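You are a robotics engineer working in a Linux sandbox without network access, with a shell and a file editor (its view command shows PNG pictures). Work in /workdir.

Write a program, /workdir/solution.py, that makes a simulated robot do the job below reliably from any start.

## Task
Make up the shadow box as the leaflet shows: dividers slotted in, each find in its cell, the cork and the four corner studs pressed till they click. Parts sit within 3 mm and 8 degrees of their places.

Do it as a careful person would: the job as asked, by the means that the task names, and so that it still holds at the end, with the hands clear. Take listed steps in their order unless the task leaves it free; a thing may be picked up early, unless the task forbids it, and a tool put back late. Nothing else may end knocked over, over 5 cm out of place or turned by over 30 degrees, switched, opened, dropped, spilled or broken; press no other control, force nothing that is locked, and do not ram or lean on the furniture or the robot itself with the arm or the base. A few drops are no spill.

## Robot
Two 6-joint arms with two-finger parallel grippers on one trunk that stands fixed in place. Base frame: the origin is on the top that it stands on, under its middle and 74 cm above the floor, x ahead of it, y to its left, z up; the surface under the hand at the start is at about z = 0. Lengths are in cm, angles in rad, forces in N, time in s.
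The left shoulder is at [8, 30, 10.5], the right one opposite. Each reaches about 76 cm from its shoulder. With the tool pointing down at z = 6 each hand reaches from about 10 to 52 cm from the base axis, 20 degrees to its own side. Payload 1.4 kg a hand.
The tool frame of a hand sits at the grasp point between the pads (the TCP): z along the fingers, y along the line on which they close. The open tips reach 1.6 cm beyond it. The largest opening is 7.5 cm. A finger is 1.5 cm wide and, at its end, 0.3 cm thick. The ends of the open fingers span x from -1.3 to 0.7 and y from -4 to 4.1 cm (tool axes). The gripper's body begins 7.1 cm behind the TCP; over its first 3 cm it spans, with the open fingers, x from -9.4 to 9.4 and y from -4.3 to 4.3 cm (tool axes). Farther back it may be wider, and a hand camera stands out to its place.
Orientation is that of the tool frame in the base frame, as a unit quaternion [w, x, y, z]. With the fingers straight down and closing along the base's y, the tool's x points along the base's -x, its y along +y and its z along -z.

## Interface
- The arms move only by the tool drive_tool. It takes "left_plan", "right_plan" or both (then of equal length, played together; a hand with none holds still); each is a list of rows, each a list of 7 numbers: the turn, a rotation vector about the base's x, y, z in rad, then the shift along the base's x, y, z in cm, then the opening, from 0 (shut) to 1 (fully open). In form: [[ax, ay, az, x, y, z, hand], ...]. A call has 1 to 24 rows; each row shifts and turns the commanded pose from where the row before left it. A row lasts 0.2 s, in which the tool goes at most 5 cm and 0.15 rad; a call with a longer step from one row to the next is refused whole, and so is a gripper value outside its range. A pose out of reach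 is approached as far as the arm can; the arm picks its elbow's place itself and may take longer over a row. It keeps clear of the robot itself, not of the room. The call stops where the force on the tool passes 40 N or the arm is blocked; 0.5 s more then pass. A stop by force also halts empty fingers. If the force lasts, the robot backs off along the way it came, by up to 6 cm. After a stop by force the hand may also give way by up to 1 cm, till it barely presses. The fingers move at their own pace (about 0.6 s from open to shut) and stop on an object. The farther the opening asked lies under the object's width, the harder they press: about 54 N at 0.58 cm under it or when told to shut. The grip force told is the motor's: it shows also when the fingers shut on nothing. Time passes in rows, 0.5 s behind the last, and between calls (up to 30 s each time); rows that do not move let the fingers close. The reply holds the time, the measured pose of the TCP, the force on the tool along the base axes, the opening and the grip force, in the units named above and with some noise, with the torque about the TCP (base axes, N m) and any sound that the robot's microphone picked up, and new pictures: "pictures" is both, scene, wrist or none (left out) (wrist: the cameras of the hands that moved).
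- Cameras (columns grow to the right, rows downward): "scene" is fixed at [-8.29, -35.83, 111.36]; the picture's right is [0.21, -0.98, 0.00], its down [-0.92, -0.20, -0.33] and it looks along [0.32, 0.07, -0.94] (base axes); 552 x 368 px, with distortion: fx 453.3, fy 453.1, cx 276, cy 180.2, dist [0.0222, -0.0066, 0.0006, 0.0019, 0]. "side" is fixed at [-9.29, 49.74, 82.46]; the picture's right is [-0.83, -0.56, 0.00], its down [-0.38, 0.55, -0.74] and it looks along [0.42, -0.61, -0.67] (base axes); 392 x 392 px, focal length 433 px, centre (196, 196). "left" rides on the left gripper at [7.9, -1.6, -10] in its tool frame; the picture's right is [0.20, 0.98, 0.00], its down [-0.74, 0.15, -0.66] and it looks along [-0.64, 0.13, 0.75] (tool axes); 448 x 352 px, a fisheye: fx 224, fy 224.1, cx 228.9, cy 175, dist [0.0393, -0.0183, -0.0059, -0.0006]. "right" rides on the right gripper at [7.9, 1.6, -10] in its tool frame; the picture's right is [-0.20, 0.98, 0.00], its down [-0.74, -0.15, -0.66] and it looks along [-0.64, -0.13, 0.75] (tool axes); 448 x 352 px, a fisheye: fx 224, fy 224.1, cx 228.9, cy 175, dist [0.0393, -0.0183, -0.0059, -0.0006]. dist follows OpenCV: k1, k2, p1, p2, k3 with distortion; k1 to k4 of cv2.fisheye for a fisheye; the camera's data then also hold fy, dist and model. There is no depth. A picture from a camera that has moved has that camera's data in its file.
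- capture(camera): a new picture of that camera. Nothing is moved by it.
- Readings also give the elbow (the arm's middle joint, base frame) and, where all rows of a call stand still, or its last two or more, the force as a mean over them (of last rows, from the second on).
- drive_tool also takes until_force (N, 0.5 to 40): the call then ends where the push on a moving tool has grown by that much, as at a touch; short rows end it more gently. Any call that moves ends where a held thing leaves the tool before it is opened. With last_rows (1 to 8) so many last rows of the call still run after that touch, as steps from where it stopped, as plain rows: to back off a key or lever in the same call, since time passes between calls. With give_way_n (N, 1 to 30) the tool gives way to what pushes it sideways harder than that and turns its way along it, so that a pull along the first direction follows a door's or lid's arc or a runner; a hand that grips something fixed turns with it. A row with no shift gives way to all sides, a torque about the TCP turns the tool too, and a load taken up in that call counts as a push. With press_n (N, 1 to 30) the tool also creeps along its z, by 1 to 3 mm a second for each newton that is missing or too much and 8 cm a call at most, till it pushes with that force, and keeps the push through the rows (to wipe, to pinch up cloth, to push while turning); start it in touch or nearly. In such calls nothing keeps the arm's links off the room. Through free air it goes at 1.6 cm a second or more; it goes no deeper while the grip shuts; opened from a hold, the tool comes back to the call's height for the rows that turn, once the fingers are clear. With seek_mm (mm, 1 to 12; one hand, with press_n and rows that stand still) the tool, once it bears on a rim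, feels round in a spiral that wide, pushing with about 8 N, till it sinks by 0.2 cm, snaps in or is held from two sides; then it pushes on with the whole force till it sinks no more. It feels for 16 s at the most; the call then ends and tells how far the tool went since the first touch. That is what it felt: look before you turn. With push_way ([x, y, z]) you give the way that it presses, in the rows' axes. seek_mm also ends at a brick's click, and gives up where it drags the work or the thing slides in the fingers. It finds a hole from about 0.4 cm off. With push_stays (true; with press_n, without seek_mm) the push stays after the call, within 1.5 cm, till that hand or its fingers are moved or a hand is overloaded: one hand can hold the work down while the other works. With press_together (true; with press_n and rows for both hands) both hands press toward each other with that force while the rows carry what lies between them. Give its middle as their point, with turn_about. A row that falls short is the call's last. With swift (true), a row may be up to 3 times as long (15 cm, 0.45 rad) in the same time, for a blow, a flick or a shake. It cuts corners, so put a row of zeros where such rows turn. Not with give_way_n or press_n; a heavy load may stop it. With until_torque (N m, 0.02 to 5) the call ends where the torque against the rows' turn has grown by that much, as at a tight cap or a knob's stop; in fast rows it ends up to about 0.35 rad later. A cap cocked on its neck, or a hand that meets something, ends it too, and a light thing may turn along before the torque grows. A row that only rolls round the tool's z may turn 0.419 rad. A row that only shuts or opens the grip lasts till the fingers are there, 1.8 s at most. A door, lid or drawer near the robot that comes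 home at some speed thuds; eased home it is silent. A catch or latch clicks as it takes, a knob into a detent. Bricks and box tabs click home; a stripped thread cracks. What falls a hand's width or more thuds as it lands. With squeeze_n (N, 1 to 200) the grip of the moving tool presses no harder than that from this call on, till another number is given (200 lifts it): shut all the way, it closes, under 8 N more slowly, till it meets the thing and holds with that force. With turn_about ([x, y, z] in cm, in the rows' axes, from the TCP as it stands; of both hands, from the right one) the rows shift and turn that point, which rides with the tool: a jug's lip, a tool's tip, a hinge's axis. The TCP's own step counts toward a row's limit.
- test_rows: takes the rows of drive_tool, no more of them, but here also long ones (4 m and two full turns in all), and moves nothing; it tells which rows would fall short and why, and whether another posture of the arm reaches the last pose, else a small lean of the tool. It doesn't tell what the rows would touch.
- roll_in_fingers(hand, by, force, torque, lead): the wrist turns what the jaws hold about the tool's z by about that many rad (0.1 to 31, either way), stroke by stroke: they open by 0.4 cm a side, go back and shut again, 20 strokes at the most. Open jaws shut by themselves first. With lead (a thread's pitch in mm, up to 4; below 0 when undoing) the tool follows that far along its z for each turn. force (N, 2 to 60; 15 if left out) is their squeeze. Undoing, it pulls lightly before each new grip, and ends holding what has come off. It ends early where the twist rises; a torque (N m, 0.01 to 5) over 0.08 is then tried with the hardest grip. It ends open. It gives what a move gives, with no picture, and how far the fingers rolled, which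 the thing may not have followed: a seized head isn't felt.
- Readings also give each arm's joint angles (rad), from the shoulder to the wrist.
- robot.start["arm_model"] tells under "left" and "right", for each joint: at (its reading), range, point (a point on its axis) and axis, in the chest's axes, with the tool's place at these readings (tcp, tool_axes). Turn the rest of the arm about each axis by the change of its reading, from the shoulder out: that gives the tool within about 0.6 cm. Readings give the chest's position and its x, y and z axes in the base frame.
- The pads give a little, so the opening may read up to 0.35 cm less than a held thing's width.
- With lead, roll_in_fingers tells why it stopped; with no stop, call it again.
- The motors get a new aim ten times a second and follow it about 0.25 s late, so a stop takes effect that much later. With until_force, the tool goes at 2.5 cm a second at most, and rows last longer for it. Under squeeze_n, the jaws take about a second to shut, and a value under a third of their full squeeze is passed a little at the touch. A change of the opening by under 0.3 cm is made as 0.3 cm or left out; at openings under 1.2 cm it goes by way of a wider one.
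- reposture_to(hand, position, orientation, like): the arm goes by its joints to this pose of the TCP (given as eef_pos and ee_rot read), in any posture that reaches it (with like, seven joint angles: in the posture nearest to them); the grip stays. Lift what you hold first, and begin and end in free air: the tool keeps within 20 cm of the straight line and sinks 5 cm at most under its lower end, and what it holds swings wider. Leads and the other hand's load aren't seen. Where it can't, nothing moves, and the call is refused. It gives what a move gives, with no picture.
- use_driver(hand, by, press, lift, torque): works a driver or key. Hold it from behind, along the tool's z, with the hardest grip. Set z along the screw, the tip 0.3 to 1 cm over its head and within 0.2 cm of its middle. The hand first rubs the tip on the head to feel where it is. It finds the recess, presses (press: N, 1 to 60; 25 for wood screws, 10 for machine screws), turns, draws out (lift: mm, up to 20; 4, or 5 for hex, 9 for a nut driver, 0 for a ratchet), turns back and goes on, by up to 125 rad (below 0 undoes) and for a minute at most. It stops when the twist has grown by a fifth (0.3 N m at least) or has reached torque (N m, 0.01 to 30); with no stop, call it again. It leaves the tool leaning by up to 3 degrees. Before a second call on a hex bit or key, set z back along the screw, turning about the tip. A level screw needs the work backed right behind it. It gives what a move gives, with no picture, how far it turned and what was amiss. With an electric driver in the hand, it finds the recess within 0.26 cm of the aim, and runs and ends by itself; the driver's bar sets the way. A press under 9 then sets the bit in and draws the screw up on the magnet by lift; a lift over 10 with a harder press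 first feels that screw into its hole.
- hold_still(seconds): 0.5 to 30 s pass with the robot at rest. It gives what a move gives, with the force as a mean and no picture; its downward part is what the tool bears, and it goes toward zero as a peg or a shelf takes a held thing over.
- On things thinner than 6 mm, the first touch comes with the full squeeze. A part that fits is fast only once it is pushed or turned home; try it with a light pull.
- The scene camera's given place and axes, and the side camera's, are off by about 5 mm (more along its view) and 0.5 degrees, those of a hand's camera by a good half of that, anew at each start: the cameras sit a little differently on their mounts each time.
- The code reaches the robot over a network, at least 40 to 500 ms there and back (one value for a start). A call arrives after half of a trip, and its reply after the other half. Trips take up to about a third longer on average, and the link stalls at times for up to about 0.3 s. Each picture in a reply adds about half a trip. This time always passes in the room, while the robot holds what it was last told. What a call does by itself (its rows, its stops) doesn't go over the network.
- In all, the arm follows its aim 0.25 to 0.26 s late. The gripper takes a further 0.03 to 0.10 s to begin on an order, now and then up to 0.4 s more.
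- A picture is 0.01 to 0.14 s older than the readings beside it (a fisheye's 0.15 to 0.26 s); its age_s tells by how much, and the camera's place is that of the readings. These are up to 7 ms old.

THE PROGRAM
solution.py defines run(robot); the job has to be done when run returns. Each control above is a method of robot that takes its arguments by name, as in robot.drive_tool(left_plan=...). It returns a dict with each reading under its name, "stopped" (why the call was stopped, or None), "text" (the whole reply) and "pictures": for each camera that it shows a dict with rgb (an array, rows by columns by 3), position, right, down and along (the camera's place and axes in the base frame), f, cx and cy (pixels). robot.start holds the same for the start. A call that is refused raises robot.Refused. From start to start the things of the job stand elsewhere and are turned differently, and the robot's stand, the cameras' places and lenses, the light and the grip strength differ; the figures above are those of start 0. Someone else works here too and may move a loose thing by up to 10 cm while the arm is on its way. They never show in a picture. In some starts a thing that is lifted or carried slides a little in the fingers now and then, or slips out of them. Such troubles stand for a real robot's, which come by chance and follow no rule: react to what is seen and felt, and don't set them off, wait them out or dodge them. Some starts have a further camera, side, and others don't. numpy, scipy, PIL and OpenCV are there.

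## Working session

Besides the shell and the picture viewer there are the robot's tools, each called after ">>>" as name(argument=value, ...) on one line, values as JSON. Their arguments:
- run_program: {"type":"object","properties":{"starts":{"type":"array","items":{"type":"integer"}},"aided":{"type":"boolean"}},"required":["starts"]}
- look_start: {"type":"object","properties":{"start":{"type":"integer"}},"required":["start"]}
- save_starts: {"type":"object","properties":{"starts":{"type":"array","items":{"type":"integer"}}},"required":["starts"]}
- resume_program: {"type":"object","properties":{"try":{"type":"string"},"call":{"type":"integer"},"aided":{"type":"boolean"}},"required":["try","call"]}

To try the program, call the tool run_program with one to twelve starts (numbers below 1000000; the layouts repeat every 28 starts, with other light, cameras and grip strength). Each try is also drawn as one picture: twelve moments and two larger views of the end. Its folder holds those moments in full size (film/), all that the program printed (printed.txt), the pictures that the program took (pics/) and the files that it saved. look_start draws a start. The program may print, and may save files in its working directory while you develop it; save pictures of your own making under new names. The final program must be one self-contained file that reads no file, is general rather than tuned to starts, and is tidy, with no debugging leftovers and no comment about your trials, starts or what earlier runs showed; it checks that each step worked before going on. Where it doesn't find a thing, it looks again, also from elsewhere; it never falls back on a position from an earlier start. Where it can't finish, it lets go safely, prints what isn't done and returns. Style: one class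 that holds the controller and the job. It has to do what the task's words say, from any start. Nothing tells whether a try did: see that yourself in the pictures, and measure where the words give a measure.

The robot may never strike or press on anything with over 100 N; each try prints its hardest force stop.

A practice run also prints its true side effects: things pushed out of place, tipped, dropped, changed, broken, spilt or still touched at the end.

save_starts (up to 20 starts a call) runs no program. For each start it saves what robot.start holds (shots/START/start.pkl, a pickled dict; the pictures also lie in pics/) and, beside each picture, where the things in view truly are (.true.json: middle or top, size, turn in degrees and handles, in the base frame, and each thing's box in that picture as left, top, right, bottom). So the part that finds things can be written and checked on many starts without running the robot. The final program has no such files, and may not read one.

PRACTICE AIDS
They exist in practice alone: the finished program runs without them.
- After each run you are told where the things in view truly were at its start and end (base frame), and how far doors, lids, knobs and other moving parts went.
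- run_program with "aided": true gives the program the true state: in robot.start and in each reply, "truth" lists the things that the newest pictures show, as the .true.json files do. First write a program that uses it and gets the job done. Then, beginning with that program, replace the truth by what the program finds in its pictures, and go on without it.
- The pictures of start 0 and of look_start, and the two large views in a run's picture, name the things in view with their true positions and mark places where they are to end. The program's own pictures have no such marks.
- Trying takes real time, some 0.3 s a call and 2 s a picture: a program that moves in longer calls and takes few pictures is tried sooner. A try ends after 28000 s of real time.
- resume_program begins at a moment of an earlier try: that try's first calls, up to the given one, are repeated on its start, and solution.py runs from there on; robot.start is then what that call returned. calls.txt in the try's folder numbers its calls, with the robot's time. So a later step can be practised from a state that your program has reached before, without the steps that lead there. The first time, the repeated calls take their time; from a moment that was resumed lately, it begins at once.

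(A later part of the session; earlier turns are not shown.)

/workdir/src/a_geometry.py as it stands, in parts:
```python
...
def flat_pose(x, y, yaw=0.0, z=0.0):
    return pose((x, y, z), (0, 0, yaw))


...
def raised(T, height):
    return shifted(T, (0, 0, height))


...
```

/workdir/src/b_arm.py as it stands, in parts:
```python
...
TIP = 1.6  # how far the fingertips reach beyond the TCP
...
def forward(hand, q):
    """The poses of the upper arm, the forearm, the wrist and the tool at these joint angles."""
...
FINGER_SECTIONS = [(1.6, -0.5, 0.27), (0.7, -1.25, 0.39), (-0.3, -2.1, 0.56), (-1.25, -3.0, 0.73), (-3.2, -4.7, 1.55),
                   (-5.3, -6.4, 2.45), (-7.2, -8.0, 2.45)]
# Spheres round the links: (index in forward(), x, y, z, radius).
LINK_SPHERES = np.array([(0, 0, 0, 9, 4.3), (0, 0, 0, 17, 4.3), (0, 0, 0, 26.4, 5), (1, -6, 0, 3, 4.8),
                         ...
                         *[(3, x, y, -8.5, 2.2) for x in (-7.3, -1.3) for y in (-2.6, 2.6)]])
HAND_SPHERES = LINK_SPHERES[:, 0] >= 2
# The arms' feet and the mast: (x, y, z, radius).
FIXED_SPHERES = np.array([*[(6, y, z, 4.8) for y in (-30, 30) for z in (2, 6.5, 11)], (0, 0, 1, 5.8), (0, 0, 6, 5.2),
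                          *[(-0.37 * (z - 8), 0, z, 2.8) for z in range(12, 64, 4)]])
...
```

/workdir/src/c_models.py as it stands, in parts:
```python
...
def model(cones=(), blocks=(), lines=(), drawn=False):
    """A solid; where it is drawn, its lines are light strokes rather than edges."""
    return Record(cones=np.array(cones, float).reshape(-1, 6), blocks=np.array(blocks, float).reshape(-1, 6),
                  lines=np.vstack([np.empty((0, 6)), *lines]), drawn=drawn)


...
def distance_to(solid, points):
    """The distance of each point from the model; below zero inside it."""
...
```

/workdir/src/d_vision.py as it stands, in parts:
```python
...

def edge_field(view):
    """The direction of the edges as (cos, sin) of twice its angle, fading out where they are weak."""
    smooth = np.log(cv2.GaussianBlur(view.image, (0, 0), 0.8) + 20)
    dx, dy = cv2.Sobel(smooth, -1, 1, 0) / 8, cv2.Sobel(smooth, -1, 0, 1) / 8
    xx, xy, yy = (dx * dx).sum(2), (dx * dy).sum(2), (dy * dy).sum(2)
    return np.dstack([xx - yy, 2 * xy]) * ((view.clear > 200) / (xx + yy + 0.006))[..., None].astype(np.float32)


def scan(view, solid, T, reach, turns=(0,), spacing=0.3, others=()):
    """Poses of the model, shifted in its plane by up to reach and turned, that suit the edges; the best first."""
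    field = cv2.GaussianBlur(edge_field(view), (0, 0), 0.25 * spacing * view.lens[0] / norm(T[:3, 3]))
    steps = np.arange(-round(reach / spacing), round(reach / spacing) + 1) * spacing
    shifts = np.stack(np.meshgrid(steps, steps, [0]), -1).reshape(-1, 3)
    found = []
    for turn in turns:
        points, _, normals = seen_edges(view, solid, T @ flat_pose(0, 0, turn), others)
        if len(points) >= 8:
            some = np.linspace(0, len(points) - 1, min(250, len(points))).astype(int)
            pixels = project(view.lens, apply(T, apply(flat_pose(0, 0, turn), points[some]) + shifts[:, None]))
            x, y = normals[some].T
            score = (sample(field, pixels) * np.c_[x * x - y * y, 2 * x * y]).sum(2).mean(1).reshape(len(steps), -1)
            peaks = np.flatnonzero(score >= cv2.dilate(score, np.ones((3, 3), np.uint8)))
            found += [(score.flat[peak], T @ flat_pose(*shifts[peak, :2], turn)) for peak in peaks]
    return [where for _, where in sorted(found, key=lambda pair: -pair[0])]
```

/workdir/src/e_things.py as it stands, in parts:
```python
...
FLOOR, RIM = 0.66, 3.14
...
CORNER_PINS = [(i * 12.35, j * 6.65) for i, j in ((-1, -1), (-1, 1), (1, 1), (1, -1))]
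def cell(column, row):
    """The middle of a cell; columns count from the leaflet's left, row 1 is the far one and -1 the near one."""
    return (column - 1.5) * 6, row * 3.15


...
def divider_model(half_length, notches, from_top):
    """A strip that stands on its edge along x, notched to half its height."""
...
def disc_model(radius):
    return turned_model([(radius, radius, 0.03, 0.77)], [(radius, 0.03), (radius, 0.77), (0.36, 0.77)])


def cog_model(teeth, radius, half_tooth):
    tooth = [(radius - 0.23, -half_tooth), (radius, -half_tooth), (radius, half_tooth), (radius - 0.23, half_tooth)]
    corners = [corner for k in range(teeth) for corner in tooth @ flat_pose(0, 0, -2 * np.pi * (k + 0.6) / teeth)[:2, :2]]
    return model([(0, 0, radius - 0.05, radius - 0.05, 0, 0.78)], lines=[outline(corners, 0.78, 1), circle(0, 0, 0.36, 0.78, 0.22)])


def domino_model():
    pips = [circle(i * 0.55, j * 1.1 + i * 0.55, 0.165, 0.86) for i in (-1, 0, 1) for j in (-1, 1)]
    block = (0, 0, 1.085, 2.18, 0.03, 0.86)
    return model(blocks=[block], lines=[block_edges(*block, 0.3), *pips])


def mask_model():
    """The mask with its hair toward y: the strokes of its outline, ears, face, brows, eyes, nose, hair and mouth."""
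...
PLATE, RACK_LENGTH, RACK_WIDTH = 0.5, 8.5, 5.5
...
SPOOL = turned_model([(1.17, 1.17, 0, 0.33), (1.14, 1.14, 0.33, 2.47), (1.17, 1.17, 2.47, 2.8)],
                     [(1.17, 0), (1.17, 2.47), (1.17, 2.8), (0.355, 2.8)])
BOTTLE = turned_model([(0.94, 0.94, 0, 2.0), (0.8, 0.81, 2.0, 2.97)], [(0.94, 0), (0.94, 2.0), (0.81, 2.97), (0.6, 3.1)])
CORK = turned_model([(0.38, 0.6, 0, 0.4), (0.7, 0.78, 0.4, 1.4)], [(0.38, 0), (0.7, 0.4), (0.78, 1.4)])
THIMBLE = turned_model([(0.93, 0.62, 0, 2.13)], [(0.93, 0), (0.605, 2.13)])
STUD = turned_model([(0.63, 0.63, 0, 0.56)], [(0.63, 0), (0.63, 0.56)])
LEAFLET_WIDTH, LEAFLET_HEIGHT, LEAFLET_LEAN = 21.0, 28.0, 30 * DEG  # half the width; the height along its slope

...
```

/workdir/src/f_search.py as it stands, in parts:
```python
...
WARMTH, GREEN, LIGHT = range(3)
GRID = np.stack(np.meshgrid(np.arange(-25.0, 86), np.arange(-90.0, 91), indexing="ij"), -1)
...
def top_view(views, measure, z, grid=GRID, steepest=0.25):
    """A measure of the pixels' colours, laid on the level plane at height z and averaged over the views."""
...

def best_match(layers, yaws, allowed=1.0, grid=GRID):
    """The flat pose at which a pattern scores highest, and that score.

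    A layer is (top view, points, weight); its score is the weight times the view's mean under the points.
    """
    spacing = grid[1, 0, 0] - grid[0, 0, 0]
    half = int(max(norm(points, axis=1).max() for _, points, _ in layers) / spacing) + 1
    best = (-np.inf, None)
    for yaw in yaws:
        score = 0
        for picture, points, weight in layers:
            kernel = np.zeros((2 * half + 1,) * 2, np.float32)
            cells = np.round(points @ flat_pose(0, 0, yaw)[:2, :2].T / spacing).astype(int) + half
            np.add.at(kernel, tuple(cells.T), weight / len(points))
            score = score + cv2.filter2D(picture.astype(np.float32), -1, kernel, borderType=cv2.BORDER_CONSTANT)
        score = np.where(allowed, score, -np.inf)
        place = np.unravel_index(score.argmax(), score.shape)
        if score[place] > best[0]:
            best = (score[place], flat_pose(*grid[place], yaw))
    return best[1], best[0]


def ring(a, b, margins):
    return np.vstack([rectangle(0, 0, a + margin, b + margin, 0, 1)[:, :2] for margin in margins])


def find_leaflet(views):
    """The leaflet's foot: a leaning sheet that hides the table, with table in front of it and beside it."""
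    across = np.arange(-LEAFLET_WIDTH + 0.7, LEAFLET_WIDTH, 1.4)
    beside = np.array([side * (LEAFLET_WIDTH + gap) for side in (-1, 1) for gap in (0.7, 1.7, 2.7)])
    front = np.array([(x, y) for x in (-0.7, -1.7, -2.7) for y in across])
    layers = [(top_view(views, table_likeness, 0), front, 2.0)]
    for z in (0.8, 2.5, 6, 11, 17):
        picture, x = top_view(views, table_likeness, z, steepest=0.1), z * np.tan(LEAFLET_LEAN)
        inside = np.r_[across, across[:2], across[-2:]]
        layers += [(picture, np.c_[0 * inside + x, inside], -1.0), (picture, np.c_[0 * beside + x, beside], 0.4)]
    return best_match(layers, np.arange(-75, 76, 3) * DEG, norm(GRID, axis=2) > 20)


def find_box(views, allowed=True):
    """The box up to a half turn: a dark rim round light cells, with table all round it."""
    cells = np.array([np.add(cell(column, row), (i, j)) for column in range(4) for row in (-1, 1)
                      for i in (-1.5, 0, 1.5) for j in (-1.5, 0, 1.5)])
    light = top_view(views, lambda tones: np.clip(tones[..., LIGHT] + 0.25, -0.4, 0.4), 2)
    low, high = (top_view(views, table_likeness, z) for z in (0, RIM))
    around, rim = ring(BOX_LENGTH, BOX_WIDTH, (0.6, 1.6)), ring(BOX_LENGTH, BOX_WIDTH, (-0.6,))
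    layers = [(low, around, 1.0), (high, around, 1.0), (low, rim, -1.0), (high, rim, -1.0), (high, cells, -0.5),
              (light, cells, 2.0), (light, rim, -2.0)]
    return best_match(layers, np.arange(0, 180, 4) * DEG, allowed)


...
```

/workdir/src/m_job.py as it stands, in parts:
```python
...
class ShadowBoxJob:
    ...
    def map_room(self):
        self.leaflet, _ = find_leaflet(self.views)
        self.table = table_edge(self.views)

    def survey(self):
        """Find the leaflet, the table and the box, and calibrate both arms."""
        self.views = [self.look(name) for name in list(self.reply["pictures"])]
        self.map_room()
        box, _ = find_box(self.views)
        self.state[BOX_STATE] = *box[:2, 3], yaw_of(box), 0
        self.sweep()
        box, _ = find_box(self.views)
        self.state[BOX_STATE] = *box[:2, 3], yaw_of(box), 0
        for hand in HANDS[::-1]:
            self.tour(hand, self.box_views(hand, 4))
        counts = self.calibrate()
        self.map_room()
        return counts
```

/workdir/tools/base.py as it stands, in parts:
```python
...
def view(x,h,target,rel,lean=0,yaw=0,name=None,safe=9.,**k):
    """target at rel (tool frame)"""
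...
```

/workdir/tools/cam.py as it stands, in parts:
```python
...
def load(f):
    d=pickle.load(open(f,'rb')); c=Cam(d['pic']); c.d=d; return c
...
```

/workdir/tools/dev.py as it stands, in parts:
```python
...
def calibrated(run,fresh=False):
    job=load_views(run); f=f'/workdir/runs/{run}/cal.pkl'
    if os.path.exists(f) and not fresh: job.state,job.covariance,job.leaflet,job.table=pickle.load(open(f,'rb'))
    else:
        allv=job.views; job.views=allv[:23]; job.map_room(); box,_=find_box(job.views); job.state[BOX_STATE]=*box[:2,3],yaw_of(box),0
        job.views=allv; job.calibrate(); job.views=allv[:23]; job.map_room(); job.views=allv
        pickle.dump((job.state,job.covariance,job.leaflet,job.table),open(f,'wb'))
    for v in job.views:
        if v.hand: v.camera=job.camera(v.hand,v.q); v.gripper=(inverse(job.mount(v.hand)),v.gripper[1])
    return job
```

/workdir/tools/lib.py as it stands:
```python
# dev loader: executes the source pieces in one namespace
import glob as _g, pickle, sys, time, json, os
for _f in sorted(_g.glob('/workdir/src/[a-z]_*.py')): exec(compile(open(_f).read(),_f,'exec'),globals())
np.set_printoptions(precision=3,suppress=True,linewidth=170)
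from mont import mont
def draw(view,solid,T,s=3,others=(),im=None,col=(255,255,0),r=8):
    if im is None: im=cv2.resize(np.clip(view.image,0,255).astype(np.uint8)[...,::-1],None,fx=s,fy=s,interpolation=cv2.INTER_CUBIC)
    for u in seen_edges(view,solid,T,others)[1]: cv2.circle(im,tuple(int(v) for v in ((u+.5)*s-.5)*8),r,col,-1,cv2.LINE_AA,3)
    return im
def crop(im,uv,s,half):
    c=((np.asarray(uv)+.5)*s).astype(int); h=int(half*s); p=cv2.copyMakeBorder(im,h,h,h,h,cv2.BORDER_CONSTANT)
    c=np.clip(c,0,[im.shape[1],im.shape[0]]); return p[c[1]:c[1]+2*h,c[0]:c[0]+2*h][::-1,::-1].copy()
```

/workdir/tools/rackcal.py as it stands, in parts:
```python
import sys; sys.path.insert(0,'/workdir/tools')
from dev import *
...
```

>>> run_program(starts=[0,11])

```text
start 0: the program ran to its end; ended at 39 s after 263 calls; force stops 0; side effects: none; picture: runs/013_start0/film.png
truly, at the start (base frame, cm): shadow box middle [27.9, -19.5, 2.1], turned -88.0 degrees; red spool middle [29.3, -36.9, 1.4], turned -178.0 degrees; teal spool middle [18.2, -36.5, 1.4], turned -89.0 degrees; tiny bottle middle [38.9, -15.5, 1.6], turned -158.0 degrees; large cog middle [48.0, -55.4, 0.4], turned -138.0 degrees; small cog middle [17.4, -43.7, 0.4], turned -81.0 degrees; large disc bead middle [31.9, -42.1, 0.4], turned 51.0 degrees; small disc bead middle [12.6, -66.0, 0.4], turned -165.0 degrees; domino middle [46.0, -65.8, 0.5], turned 180.0 degrees; resin mask middle [35.3, -63.5, 0.5], turned 118.0 degrees; thimble middle [23.2, -42.4, 1.1], turned -77.0 degrees; long divider middle [23.1, 8.6, 1.8], turned -89.0 degrees; short divider middle [26.0, 8.3, 1.8], turned -90.0 degrees; short divider middle [30.5, 8.3, 1.8], turned -90.0 degrees; short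 divider middle [35.0, 8.3, 1.8], turned -90.0 degrees; cork middle [50.2, -39.0, 0.7], turned 82.0 degrees
truly, at the end (base frame, cm): shadow box middle [27.9, -19.5, 2.1], turned -88.0 degrees; red spool middle [29.3, -36.9, 1.4], turned -178.0 degrees; teal spool middle [18.2, -36.5, 1.4], turned -89.0 degrees; tiny bottle middle [38.9, -15.5, 1.6], turned -158.0 degrees; large cog middle [48.0, -55.4, 0.4], turned -138.0 degrees; small cog middle [17.4, -43.7, 0.4], turned -81.0 degrees; large disc bead middle [31.9, -42.1, 0.4], turned 51.0 degrees; small disc bead middle [12.6, -66.0, 0.4], turned -165.0 degrees; domino middle [46.0, -65.8, 0.5], turned 180.0 degrees; resin mask middle [35.3, -63.5, 0.5], turned 118.0 degrees; thimble middle [23.2, -42.4, 1.1], turned -77.0 degrees; long divider middle [23.1, 8.6, 1.8], turned -89.0 degrees; short divider middle [26.0, 8.3, 1.8], turned -90.0 degrees; short divider middle [30.5, 8.3, 1.8], turned -90.0 degrees; short divider middle [35.0, 8.3, 1.8], turned -90.0 degrees; corner stud middle [27.1, -1.9, 0.5], turned -169.0 degrees
True
True
{'stopped': None, 'every row is in reach': '', 'pictures': {}}

start 11: the program ran to its end; ended at 93 s after 263 calls; force stops 0; side effects: none; picture: runs/013_start11/film.png
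truly, at the start (base frame, cm): shadow box middle [27.0, -0.9, 2.1], turned -94.0 degrees; red spool middle [29.3, -45.9, 1.4], turned -128.0 degrees; teal spool middle [16.1, -21.4, 1.4], turned 142.0 degrees; tiny bottle middle [40.6, -30.3, 1.6], turned 152.0 degrees; large cog middle [24.5, -29.1, 0.4], turned -19.0 degrees; small cog middle [13.4, -7.4, 0.4], turned -55.0 degrees; large disc bead middle [45.2, 2.1, 0.4], turned -117.0 degrees; small disc bead middle [18.9, -44.5, 0.4], turned 126.0 degrees; domino middle [5.4, -7.1, 0.5], turned 117.0 degrees; resin mask middle [31.9, -37.1, 0.5], turned -49.0 degrees; thimble middle [16.5, -36.9, 1.1], turned -19.0 degrees; long divider middle [21.5, 28.3, 1.8], turned -90.0 degrees; short divider middle [26.0, 28.3, 1.8], turned -90.0 degrees; short divider middle [30.5, 28.3, 1.8], turned -90.0 degrees; short divider middle [35.0, 28.3, 1.8], turned -90.0 degrees; cork middle [16.8, -28.3, 0.7], turned 85.0 degrees
truly, at the end (base frame, cm): shadow box middle [27.0, -0.9, 2.1], turned -94.0 degrees; red spool middle [29.3, -45.9, 1.4], turned -128.0 degrees; teal spool middle [16.1, -21.4, 1.4], turned 142.0 degrees; tiny bottle middle [40.6, -30.3, 1.6], turned 152.0 degrees; large cog middle [24.5, -29.1, 0.4], turned -19.0 degrees; small cog middle [13.4, -7.4, 0.4], turned -55.0 degrees; large disc bead middle [45.2, 2.1, 0.4], turned -117.0 degrees; small disc bead middle [18.9, -44.5, 0.4], turned 126.0 degrees; domino middle [5.4, -7.1, 0.5], turned 117.0 degrees; resin mask middle [31.9, -37.1, 0.5], turned -49.0 degrees; thimble middle [16.5, -36.9, 1.1], turned -19.0 degrees; long divider middle [21.5, 28.3, 1.8], turned -90.0 degrees; short divider middle [26.0, 28.3, 1.8], turned -90.0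 degrees; short divider middle [30.5, 28.3, 1.8], turned -90.0 degrees; short divider middle [35.0, 28.3, 1.8], turned -90.0 degrees; cork middle [16.8, -28.3, 0.7], turned 85.0 degrees
True
True
{'stopped': None, 'right hand would fall short': "row 19, 22, 23, 24 (row 19: the arm would meet the robot's body; short by 0.5 cm and 0.052 rad; no clear posture reaches the last pose from here; it does with the tool turned by [0.244, 0.07, 0.07] rad about the base axes)", 'pictures': {}}
```

```bash
cd /workdir; cat > tools/selfcal.py <<'EOF'
import sys; sys.path.insert(0,'/workdir/tools')
from dev import *
import re, collections
from scipy.optimize import least_squares
S=[]; why=collections.Counter()
for s in(0,11):
    for hand,mode,qs,text in pickle.load(open(f'/workdir/runs/013_start{s}/log.pkl','rb')):
        m=re.search(r'\(row (\d+): ([^;)]*)',text); k=int(m[1])-1 if m else 24; why[(mode,m[2] if m else 'ok')]+=1
        if k>0: S.append((hand,mode,qs[k-1],0))
        if m and 'body' in m[2]: S.append((hand,mode,qs[k],1))
print(why)
F=np.array([forward(h,q) for h,_,q,_ in S]); lab=np.array([s[3] for s in S]); mode=np.array([s[1] for s in S])
HS=np.vstack([LINK_SPHERES[HAND_SPHERES],[(3,x,y,z,r) for y in(-2,2) for x,z,r in((0,.3,1.3),(-1.8,-2.8,2.4),(-3.5,-5.5,3))]])
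def gaps(HS,UP,FX):
    fr=F[:,HS[:,0].astype(int)]; c=np.einsum('snij,nj->sni',fr[...,:3,:3],HS[:,1:4])+fr[...,:3,3]
    u=np.einsum('sij,nj->sni',F[:,0,:3,:3],UP[:,:3])+F[:,0,None,:3,3]
    b=np.concatenate([u,np.broadcast_to(FX[:,:3],(len(F),len(FX),3))],1); r=np.r_[UP[:,3],FX[:,3]]
    g=norm(c[:,:,None]-b[:,None],axis=3)-HS[:,4,None]-r
    return g
UP=np.array([(0,0,z,4.) for z in(0,4,8,12,16,20)]); FX=FIXED_SPHERES.copy()
def report(HS,UP,FX):
    G=gaps(HS,UP,FX); g=G.min((1,2))
    for m in(0,1):
        for l in(0,1): print(m,l,((mode==m)&(lab==l)).sum(),np.percentile(g[(mode==m)&(lab==l)],[0,2,10,50,90,98,100]).round(1))
    print(collections.Counter([tuple(int(v) for v in np.unravel_index(x.argmin(),x.shape)) for x in G[lab==1]]).most_common(14))
report(HS,UP,FX)
def unpack(x):
    H=HS.copy(); U=UP.copy(); X=FX.copy(); n=len(HS); H[:,1:]+=x[:4*n].reshape(-1,4); U[:,3]+=x[4*n:4*n+6]; y=x[4*n+6:]
    X[:6,3]+=np.tile(y[:3],2); X[6:8,3]+=y[3:5]; X[8:,3]+=y[5]; X[8:,0]+=y[6]*.05*(X[8:,2]-8); return H,U,X
def res(x):
    g=gaps(*unpack(x)).min((1,2)); return np.r_[np.where(lab==1,np.maximum(g+.1,0)*3,np.maximum(-g+.1,0)),x*.7]
x=least_squares(res,np.zeros(4*len(HS)+13),max_nfev=40).x; H,U,X=unpack(x); report(H,U,X); print(H.round(1),U.round(1),X[:11].round(1),sep='\n')
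EOF
python tools/selfcal.py
```

```text
Counter({(0, "the arm would meet the robot's body"): 169, (1, "the arm would meet the robot's body"): 160, (1, 'ok'): 100, (0, 'ok'): 91})
0 0 260 [-3.8 -3.3 -2.1  0.1  2.5  4.6  5.2]
0 1 169 [-3.9 -3.7 -2.5 -0.7  0.9  1.5  1.7]
1 0 260 [-3.  -1.7 -1.3  0.5  2.2  3.8  5.5]
1 1 160 [-2.5 -2.3 -1.9 -0.7  0.6  0.9  1.5]
[((5, 2), 39), ((6, 2), 38), ((12, 13), 24), ((12, 0), 17), ((15, 13), 17), ((8, 13), 16), ((16, 13), 13), ((7, 13), 12), ((7, 14), 12), ((15, 0), 11), ((13, 13), 11), ((5, 1), 9), ((11, 0), 8), ((6, 3), 8)]
0 0 260 [-2.7 -2.5 -1.   0.2  2.2  4.1  5.4]
0 1 169 [-3.1 -2.9 -1.6 -0.4  0.1  0.5  0.8]
1 0 260 [-1.7 -0.9 -0.4  0.4  3.   4.3  6.5]
1 1 160 [-2.1 -1.8 -1.3 -0.5 -0.   0.2  0.3]
[((15, 0), 34), ((12, 0), 26), ((6, 2), 23), ((7, 14), 21), ((5, 2), 20), ((15, 13), 20), ((6, 3), 18), ((7, 13), 17), ((8, 13), 17), ((8, 14), 16), ((9, 0), 14), ((10, 0), 12), ((12, 13), 10), ((7, 15), 10)]
[[  2.    0.    0.    0.    4.2]
 [  2.    0.    0.    7.4   4. ]
 [  2.   -6.8   0.2   7.9   3.1]
 [  3.   -4.4   0.  -12.    3.5]
 [  3.    3.5  -0.  -11.5   1.5]
 [  3.    9.5   2.1 -12.5   1.1]
 [  3.    9.4  -1.9 -12.4   1.2]
 [  3.   -7.7  -2.8  -7.6   2.6]
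 [  3.   -7.3   2.8  -7.7   2.9]
 [  3.   -0.5  -2.4  -7.4   2.5]
 [  3.   -0.9   2.7  -7.9   2.6]
 [  3.    0.8  -1.5  -0.3   1. ]
 [  3.   -0.7  -1.5  -3.4   2.5]
 [  3.   -4.1  -1.5  -5.4   3.1]
 [  3.    0.2   1.4   0.9   1. ]
 [  3.   -0.6   0.8  -3.7   3.4]
 [  3.   -4.4   1.3  -4.8   2.9]]
[[ 0.   0.   0.   4.6]
 [ 0.   0.   4.   4.5]
 [ 0.   0.   8.   3.9]
 [ 0.   0.  12.   3.7]
 [ 0.   0.  16.   4. ]
 [ 0.   0.  20.   4. ]]
[[  6.  -30.    2.    4.8]
 [  6.  -30.    6.5   4.8]
 [  6.  -30.   11.    4.8]
 [  6.   30.    2.    4.8]
 [  6.   30.    6.5   4.8]
 [  6.   30.   11.    4.8]
 [  0.    0.    1.    5.9]
 [  0.    0.    6.    4.4]
 [ -1.5   0.   12.    2.7]
 [ -2.9   0.   16.    2.7]
 [ -4.4   0.   20.    2.7]]
```

```bash
cd /workdir; python - <<'EOF'
p='src/b_arm.py'; s=open(p).read()
a=s.index('# Spheres round the links'); b=s.index('HAND_SPHERES =')
s=s[:a]+'''TIP_CORNERS = np.array([(0.63, 0, TIP), (-0.5, 0, TIP), (-3.0, 0, -1.25)])
# Spheres round the links: (index in forward(), x, y, z, radius).
LINK_SPHERES = np.array([(0, 0, 0, 3, 4.5), (0, 0, 0, 8, 4), (0, 0, 0, 13, 4), (0, 0, 0, 19, 4.2), (0, 0, 0, 26.4, 5),
                         (1, -6, 0, 3, 4.8), (1, -6, 0, 11, 3.8), (1, -6, 0, 18, 3.8),
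                         (2, 0, 0, 0, 4.2), (2, 0, 0, 7.4, 4), (2, -6, 0, 7.7, 3.3), (3, -4.4, 0, -12, 3.5), (3, 3.5, 0, -11.5, 1.5),
                         *[(3, 9.2, y, -11.8, 1.8) for y in (-1.7, 1.7)],
                         *[(3, x, y, -8.2, 2.4) for x in (-7.4, -1) for y in (-2.6, 2.6)]])
'''+s[b:]
s=s.replace("(0, 0, 6, 5.2)","(0, 0, 6, 4.7)")
s=s.rstrip('\n')+'''


def finger_cloud(opening):
    """Points all over the lower part of both fingers, in the tool's axes."""
    sections = np.array(FINGER_SECTIONS)[::-1].T
    z = TIP - np.array([0, 0.3, 0.6, 1, 1.4, 1.9, 2.4, 3, 3.7, 4.5])
    x = np.linspace(0.66, np.interp(z, sections[0], sections[1]), 7)
    y = opening / 2 + np.outer([0, 1], np.interp(z, sections[0], sections[2]))
    return np.stack(np.broadcast_arrays(x[:, None], np.r_[y, -y], z), -1).reshape(-1, 3)


'''
open(p,'w').write(s)

p='src/d_vision.py'; s=open(p).read()
a=s.index('def edge_field'); b=s.index('def scan')
s=s[:a]+'''def edge_field(view, drawn):
    """The direction of edges, or of light strokes, as (cos, sin) of twice its angle; it fades where they are weak."""
    smooth = np.log(cv2.GaussianBlur(view.image, (0, 0), 0.8) + 20)
    if drawn:
        xx, xy, yy = (cv2.Sobel(smooth.mean(2), -1, *order) / -4 for order in ((2, 0), (1, 1), (0, 2)))
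        scale = (xx + yy > 0) / (np.hypot(xx - yy, 2 * xy) + 0.08)
    else:
        dx, dy = cv2.Sobel(smooth, -1, 1, 0) / 8, cv2.Sobel(smooth, -1, 0, 1) / 8
        xx, xy, yy = (dx * dx).sum(2), (dx * dy).sum(2), (dy * dy).sum(2)
        scale = 1 / (xx + yy + 0.006)
    return (np.dstack([xx - yy, 2 * xy]) * (scale * (view.clear > 200))[..., None]).astype(np.float32)


'''+s[b:]
s=s.replace("edge_field(view), (0, 0)","edge_field(view, solid.drawn), (0, 0)")
open(p,'w').write(s)

p='src/e_things.py'; s=open(p).read()
s=s.replace('''LEAFLET_WIDTH, LEAFLET_HEIGHT''','''

def kind_of(name, solid, width, colour, goals, entry, band, period=0.0, holds=None, pressed=False):
    """A kind of part.

    Its colour is (warmth, greenness). Its goals are its bottom's poses in the box, and it meets what takes it
    at the height entry. The fingers take it by the band between two heights, at one of its holds (x, y, the
    tool's yaw); a round part has none and no period, which is the least turn that leaves a part as it was.
    """
    height = solid.lines[:, 2].max()
    steps = np.arange(-90, 91) * 0.15
    points = np.stack(np.meshgrid(steps, steps[70:111], [min(height - 0.2, 2)]), -1).reshape(-1, 3)
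    flat = model(solid.cones * (1, 1, 1, 1, 0, 0) + (0, 0, 0, 0, -9, 9), solid.blocks * (1, 1, 1, 1, 0, 0) + (0, 0, 0, 0, -9, 9))
    gap = distance_to(flat, points)
    face = points[(gap < -0.15) & (distance_to(solid, points * (1, 1, 0) + (0, 0, height - 0.05)) < (0.1 if height > 3 else 0))]
    return Record(name=name, solid=solid, width=width, colour=colour, goals=goals, entry=entry, band=band, period=period,
                  holds=holds, pressed=pressed, height=height, face=face * (1, 1, 0) + (0, 0, height),
                  around=points[(gap > 0.35) & (gap < 0.8), :2], radius=norm(points[gap < 0.1, :2], axis=1).max())


def in_cell(column, row, z):
    return [flat_pose(*cell(column, row), 0, z)]


def cog_holds(teeth):
    """Holds that put two teeth against each finger."""
    return [(0, 0, 2 * np.pi * (k + 0.1) / teeth + np.pi / 2) for k in range(teeth)]


WOOD = (0.46, 0.08)
KINDS = [  # in the leaflet's order
    kind_of("long divider", divider_model(12.13, (-6, 0, 6), True), 0.4, WOOD, [flat_pose(0, 0, 0, FLOOR)], RIM, (1.1, 2.55),
            np.pi, [(-4.2, 0, 0), (4.2, 0, np.pi), (1.5, 0, 0), (-1.5, 0, np.pi)]),
    kind_of("short divider", divider_model(6.41, (0,), False), 0.4, WOOD, [flat_pose(x, 0, np.pi / 2, FLOOR) for x in (-6, 0, 6)],
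            RIM, (1.1, 2.55), np.pi, [(1.5, 0, 0), (-1.5, 0, np.pi)]),
    kind_of("bottle", BOTTLE, 2.0, (-0.8, -0.1), in_cell(2, 1, FLOOR), 1.29, (1.0, 2.0)),
    kind_of("teal spool", SPOOL, 2.35, (-0.85, 0.42), in_cell(3, -1, FLOOR), 2.52, (1.5, 2.8)),
    kind_of("red spool", SPOOL, 2.35, (0.93, -0.42), in_cell(0, 1, FLOOR), 2.52, (1.5, 2.8)),
    kind_of("cork", CORK, 1.6, (0.69, 0.12), in_cell(2, 1, FLOOR + 2.6), FLOOR + 3.1, (0.7, 1.4), pressed=True),
    kind_of("large bead", disc_model(1.46), 3.0, (0.78, 0.03), in_cell(0, -1, 2.13), 4.1, (0.1, 0.8)),
    kind_of("large cog", cog_model(14, 1.66, 0.18), 3.35, (0.74, 0.22), in_cell(3, 1, 2.13), 4.1, (0.1, 0.8),
            2 * np.pi / 14, cog_holds(14)),
    kind_of("small bead", disc_model(1.0), 2.1, (0.05, 0.43), in_cell(0, -1, 2.93), 4.1, (0.15, 0.8)),
    kind_of("small cog", cog_model(10, 1.12, 0.16), 2.25, (-0.06, 0.01), in_cell(3, 1, 2.93), 4.1, (0.15, 0.8),
            2 * np.pi / 10, cog_holds(10)),
    kind_of("thimble", THIMBLE, 1.75, (-0.04, 0.01), in_cell(2, -1, 1.56), 2.96, (0.3, 1.1)),
    kind_of("domino", domino_model(), 2.2, (-0.02, 0.03), in_cell(1, -1, 2.16), 2.46, (0.35, 0.9),
            np.pi, [(0, 0, -np.pi / 2), (0, 0, np.pi / 2)]),
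    kind_of("mask", mask_model(), 3.1, (0.05, 0.01), in_cell(1, 1, 2.31), 2.78, (0.1, 0.9),
            2 * np.pi, [(0, -0.37, -np.pi / 2), (0, -0.37, np.pi / 2)]),
    kind_of("corner stud", STUD, 1.25, (0.88, 0.29), [flat_pose(*pin, 0, RIM) for pin in CORNER_PINS], 3.7, (0.15, 0.6),
            pressed=True)]
LEAFLET_WIDTH, LEAFLET_HEIGHT''')
open(p,'w').write(s)

p='src/f_search.py'; s=open(p).read()
a=s.index('def best_match'); b=s.index('def ring(')
s=s[:a]+'''def best_matches(layers, yaws, allowed=True, grid=GRID, count=1):
    """The flat poses at which a pattern scores highest, the best first.

    A layer is (top view, points, weight); its score is the weight times the view's mean under the points.
    """
    spacing = grid[1, 0, 0] - grid[0, 0, 0]
    half = int(max(norm(points, axis=1).max() for _, points, _ in layers) / spacing) + 1
    best, best_yaw = np.full(grid.shape[:2], -9, np.float32), np.zeros(grid.shape[:2])
    for yaw in yaws:
        score = 0
        for picture, points, weight in layers:
            kernel = np.zeros((2 * half + 1,) * 2, np.float32)
            cells = np.round(points @ flat_pose(0, 0, yaw)[:2, :2].T / spacing).astype(int) + half
            np.add.at(kernel, tuple(cells.T), weight / len(points))
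            score = score + cv2.filter2D(picture.astype(np.float32), -1, kernel, borderType=cv2.BORDER_CONSTANT)
        better = allowed & (score > best)
        best[better], best_yaw[better] = score[better], yaw
    peaks = np.argwhere((best >= cv2.dilate(best, np.ones((9, 9), np.uint8))) & (best > -9))
    return [flat_pose(*grid[i, j], best_yaw[i, j]) for i, j in peaks[np.argsort(-best[tuple(peaks.T)])[:count]]]


'''+s[b:]
s=s.replace("return best_match(layers, np.arange(-75, 76, 3) * DEG, norm(GRID, axis=2) > 20)","return best_matches(layers, np.arange(-75, 76, 3) * DEG, norm(GRID, axis=2) > 20)[0]")
s=s.replace("return best_match(layers, np.arange(0, 180, 4) * DEG, allowed)\n",'''return best_matches(layers, np.arange(0, 180, 4) * DEG, allowed)[0]


def find_rack(views, allowed):
    """The dividers' rack: a dark brown plate with table all round it."""
    plate = np.array([(x, y) for x in np.arange(-5, 5.1) for y in np.arange(-8, 8.1)])
    table = top_view(views, table_likeness, PLATE)
    brown = top_view(views, lambda tones: np.clip(tones[..., WARMTH] * 5, 0, 1), PLATE)
    layers = [(table, plate, -1.0), (brown, plate, 1.0), (table, ring(RACK_WIDTH, RACK_LENGTH, (0.7, 1.7)), 2.0)]
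    return best_matches(layers, np.arange(0, 180, 3) * DEG, allowed)[0]


def colour_likeness(kind, tones):
    """From 0 to 1: how like the kind's colour these are. Glare and shade change strong colours most."""
    warmth, green = kind.colour
    return np.exp(-0.5 * ((tones[..., WARMTH] - warmth) / (0.12 + 0.27 * abs(warmth))) ** 2
                  - 0.5 * ((tones[..., GREEN] - green) / (0.04 + 0.2 * abs(green))) ** 2)


def find_candidates(kind, views, grid, allowed, z, count):
    """Poses at height z where something of the kind's colour and outline seems to stand."""
    picture = top_view(views, lambda tones: colour_likeness(kind, tones), z + kind.height, grid, 0.45)
    step = 0.45 / kind.radius if kind.radius > 2 else np.pi
    found = best_matches([(picture, kind.face[:, :2], 1.0), (picture, kind.around, -0.8)], np.arange(0, np.pi, step),
                         allowed, grid, count)
    return [raised(where, z) for where in found]
''')
open(p,'w').write(s)
p='src/m_job.py'; s=open(p).read()
s=s.replace("self.leaflet, _ = find_leaflet","self.leaflet = find_leaflet").replace("box, _ = find_box","box = find_box")
open(p,'w').write(s)
EOF
sed -i 's/box,_=find_box/box=find_box/' tools/dev.py
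python -c "
import sys; sys.path.insert(0,'tools')
from dev import *
for k in KINDS: print(k.name,k.height,len(k.face),len(k.around),round(k.radius,2),len(k.solid.lines))"
```

```text
long divider 2.55 150 1056 12.15 322
short divider 2.55 83 604 6.45 174
bottle 3.1 89 188 1.01 94
teal spool 2.8 145 220 1.24 109
red spool 2.8 145 220 1.24 109
cork 1.4 57 172 0.87 53
large bead 0.77 241 260 1.54 94
large cog 0.78 293 260 1.7 66
small bead 0.77 101 188 1.09 68
small cog 0.78 121 204 1.14 50
thimble 2.13 89 196 1.01 44
domino 0.86 351 332 2.48 148
mask 0.88 323 320 2.27 134
corner stud 0.56 37 156 0.67 36
```

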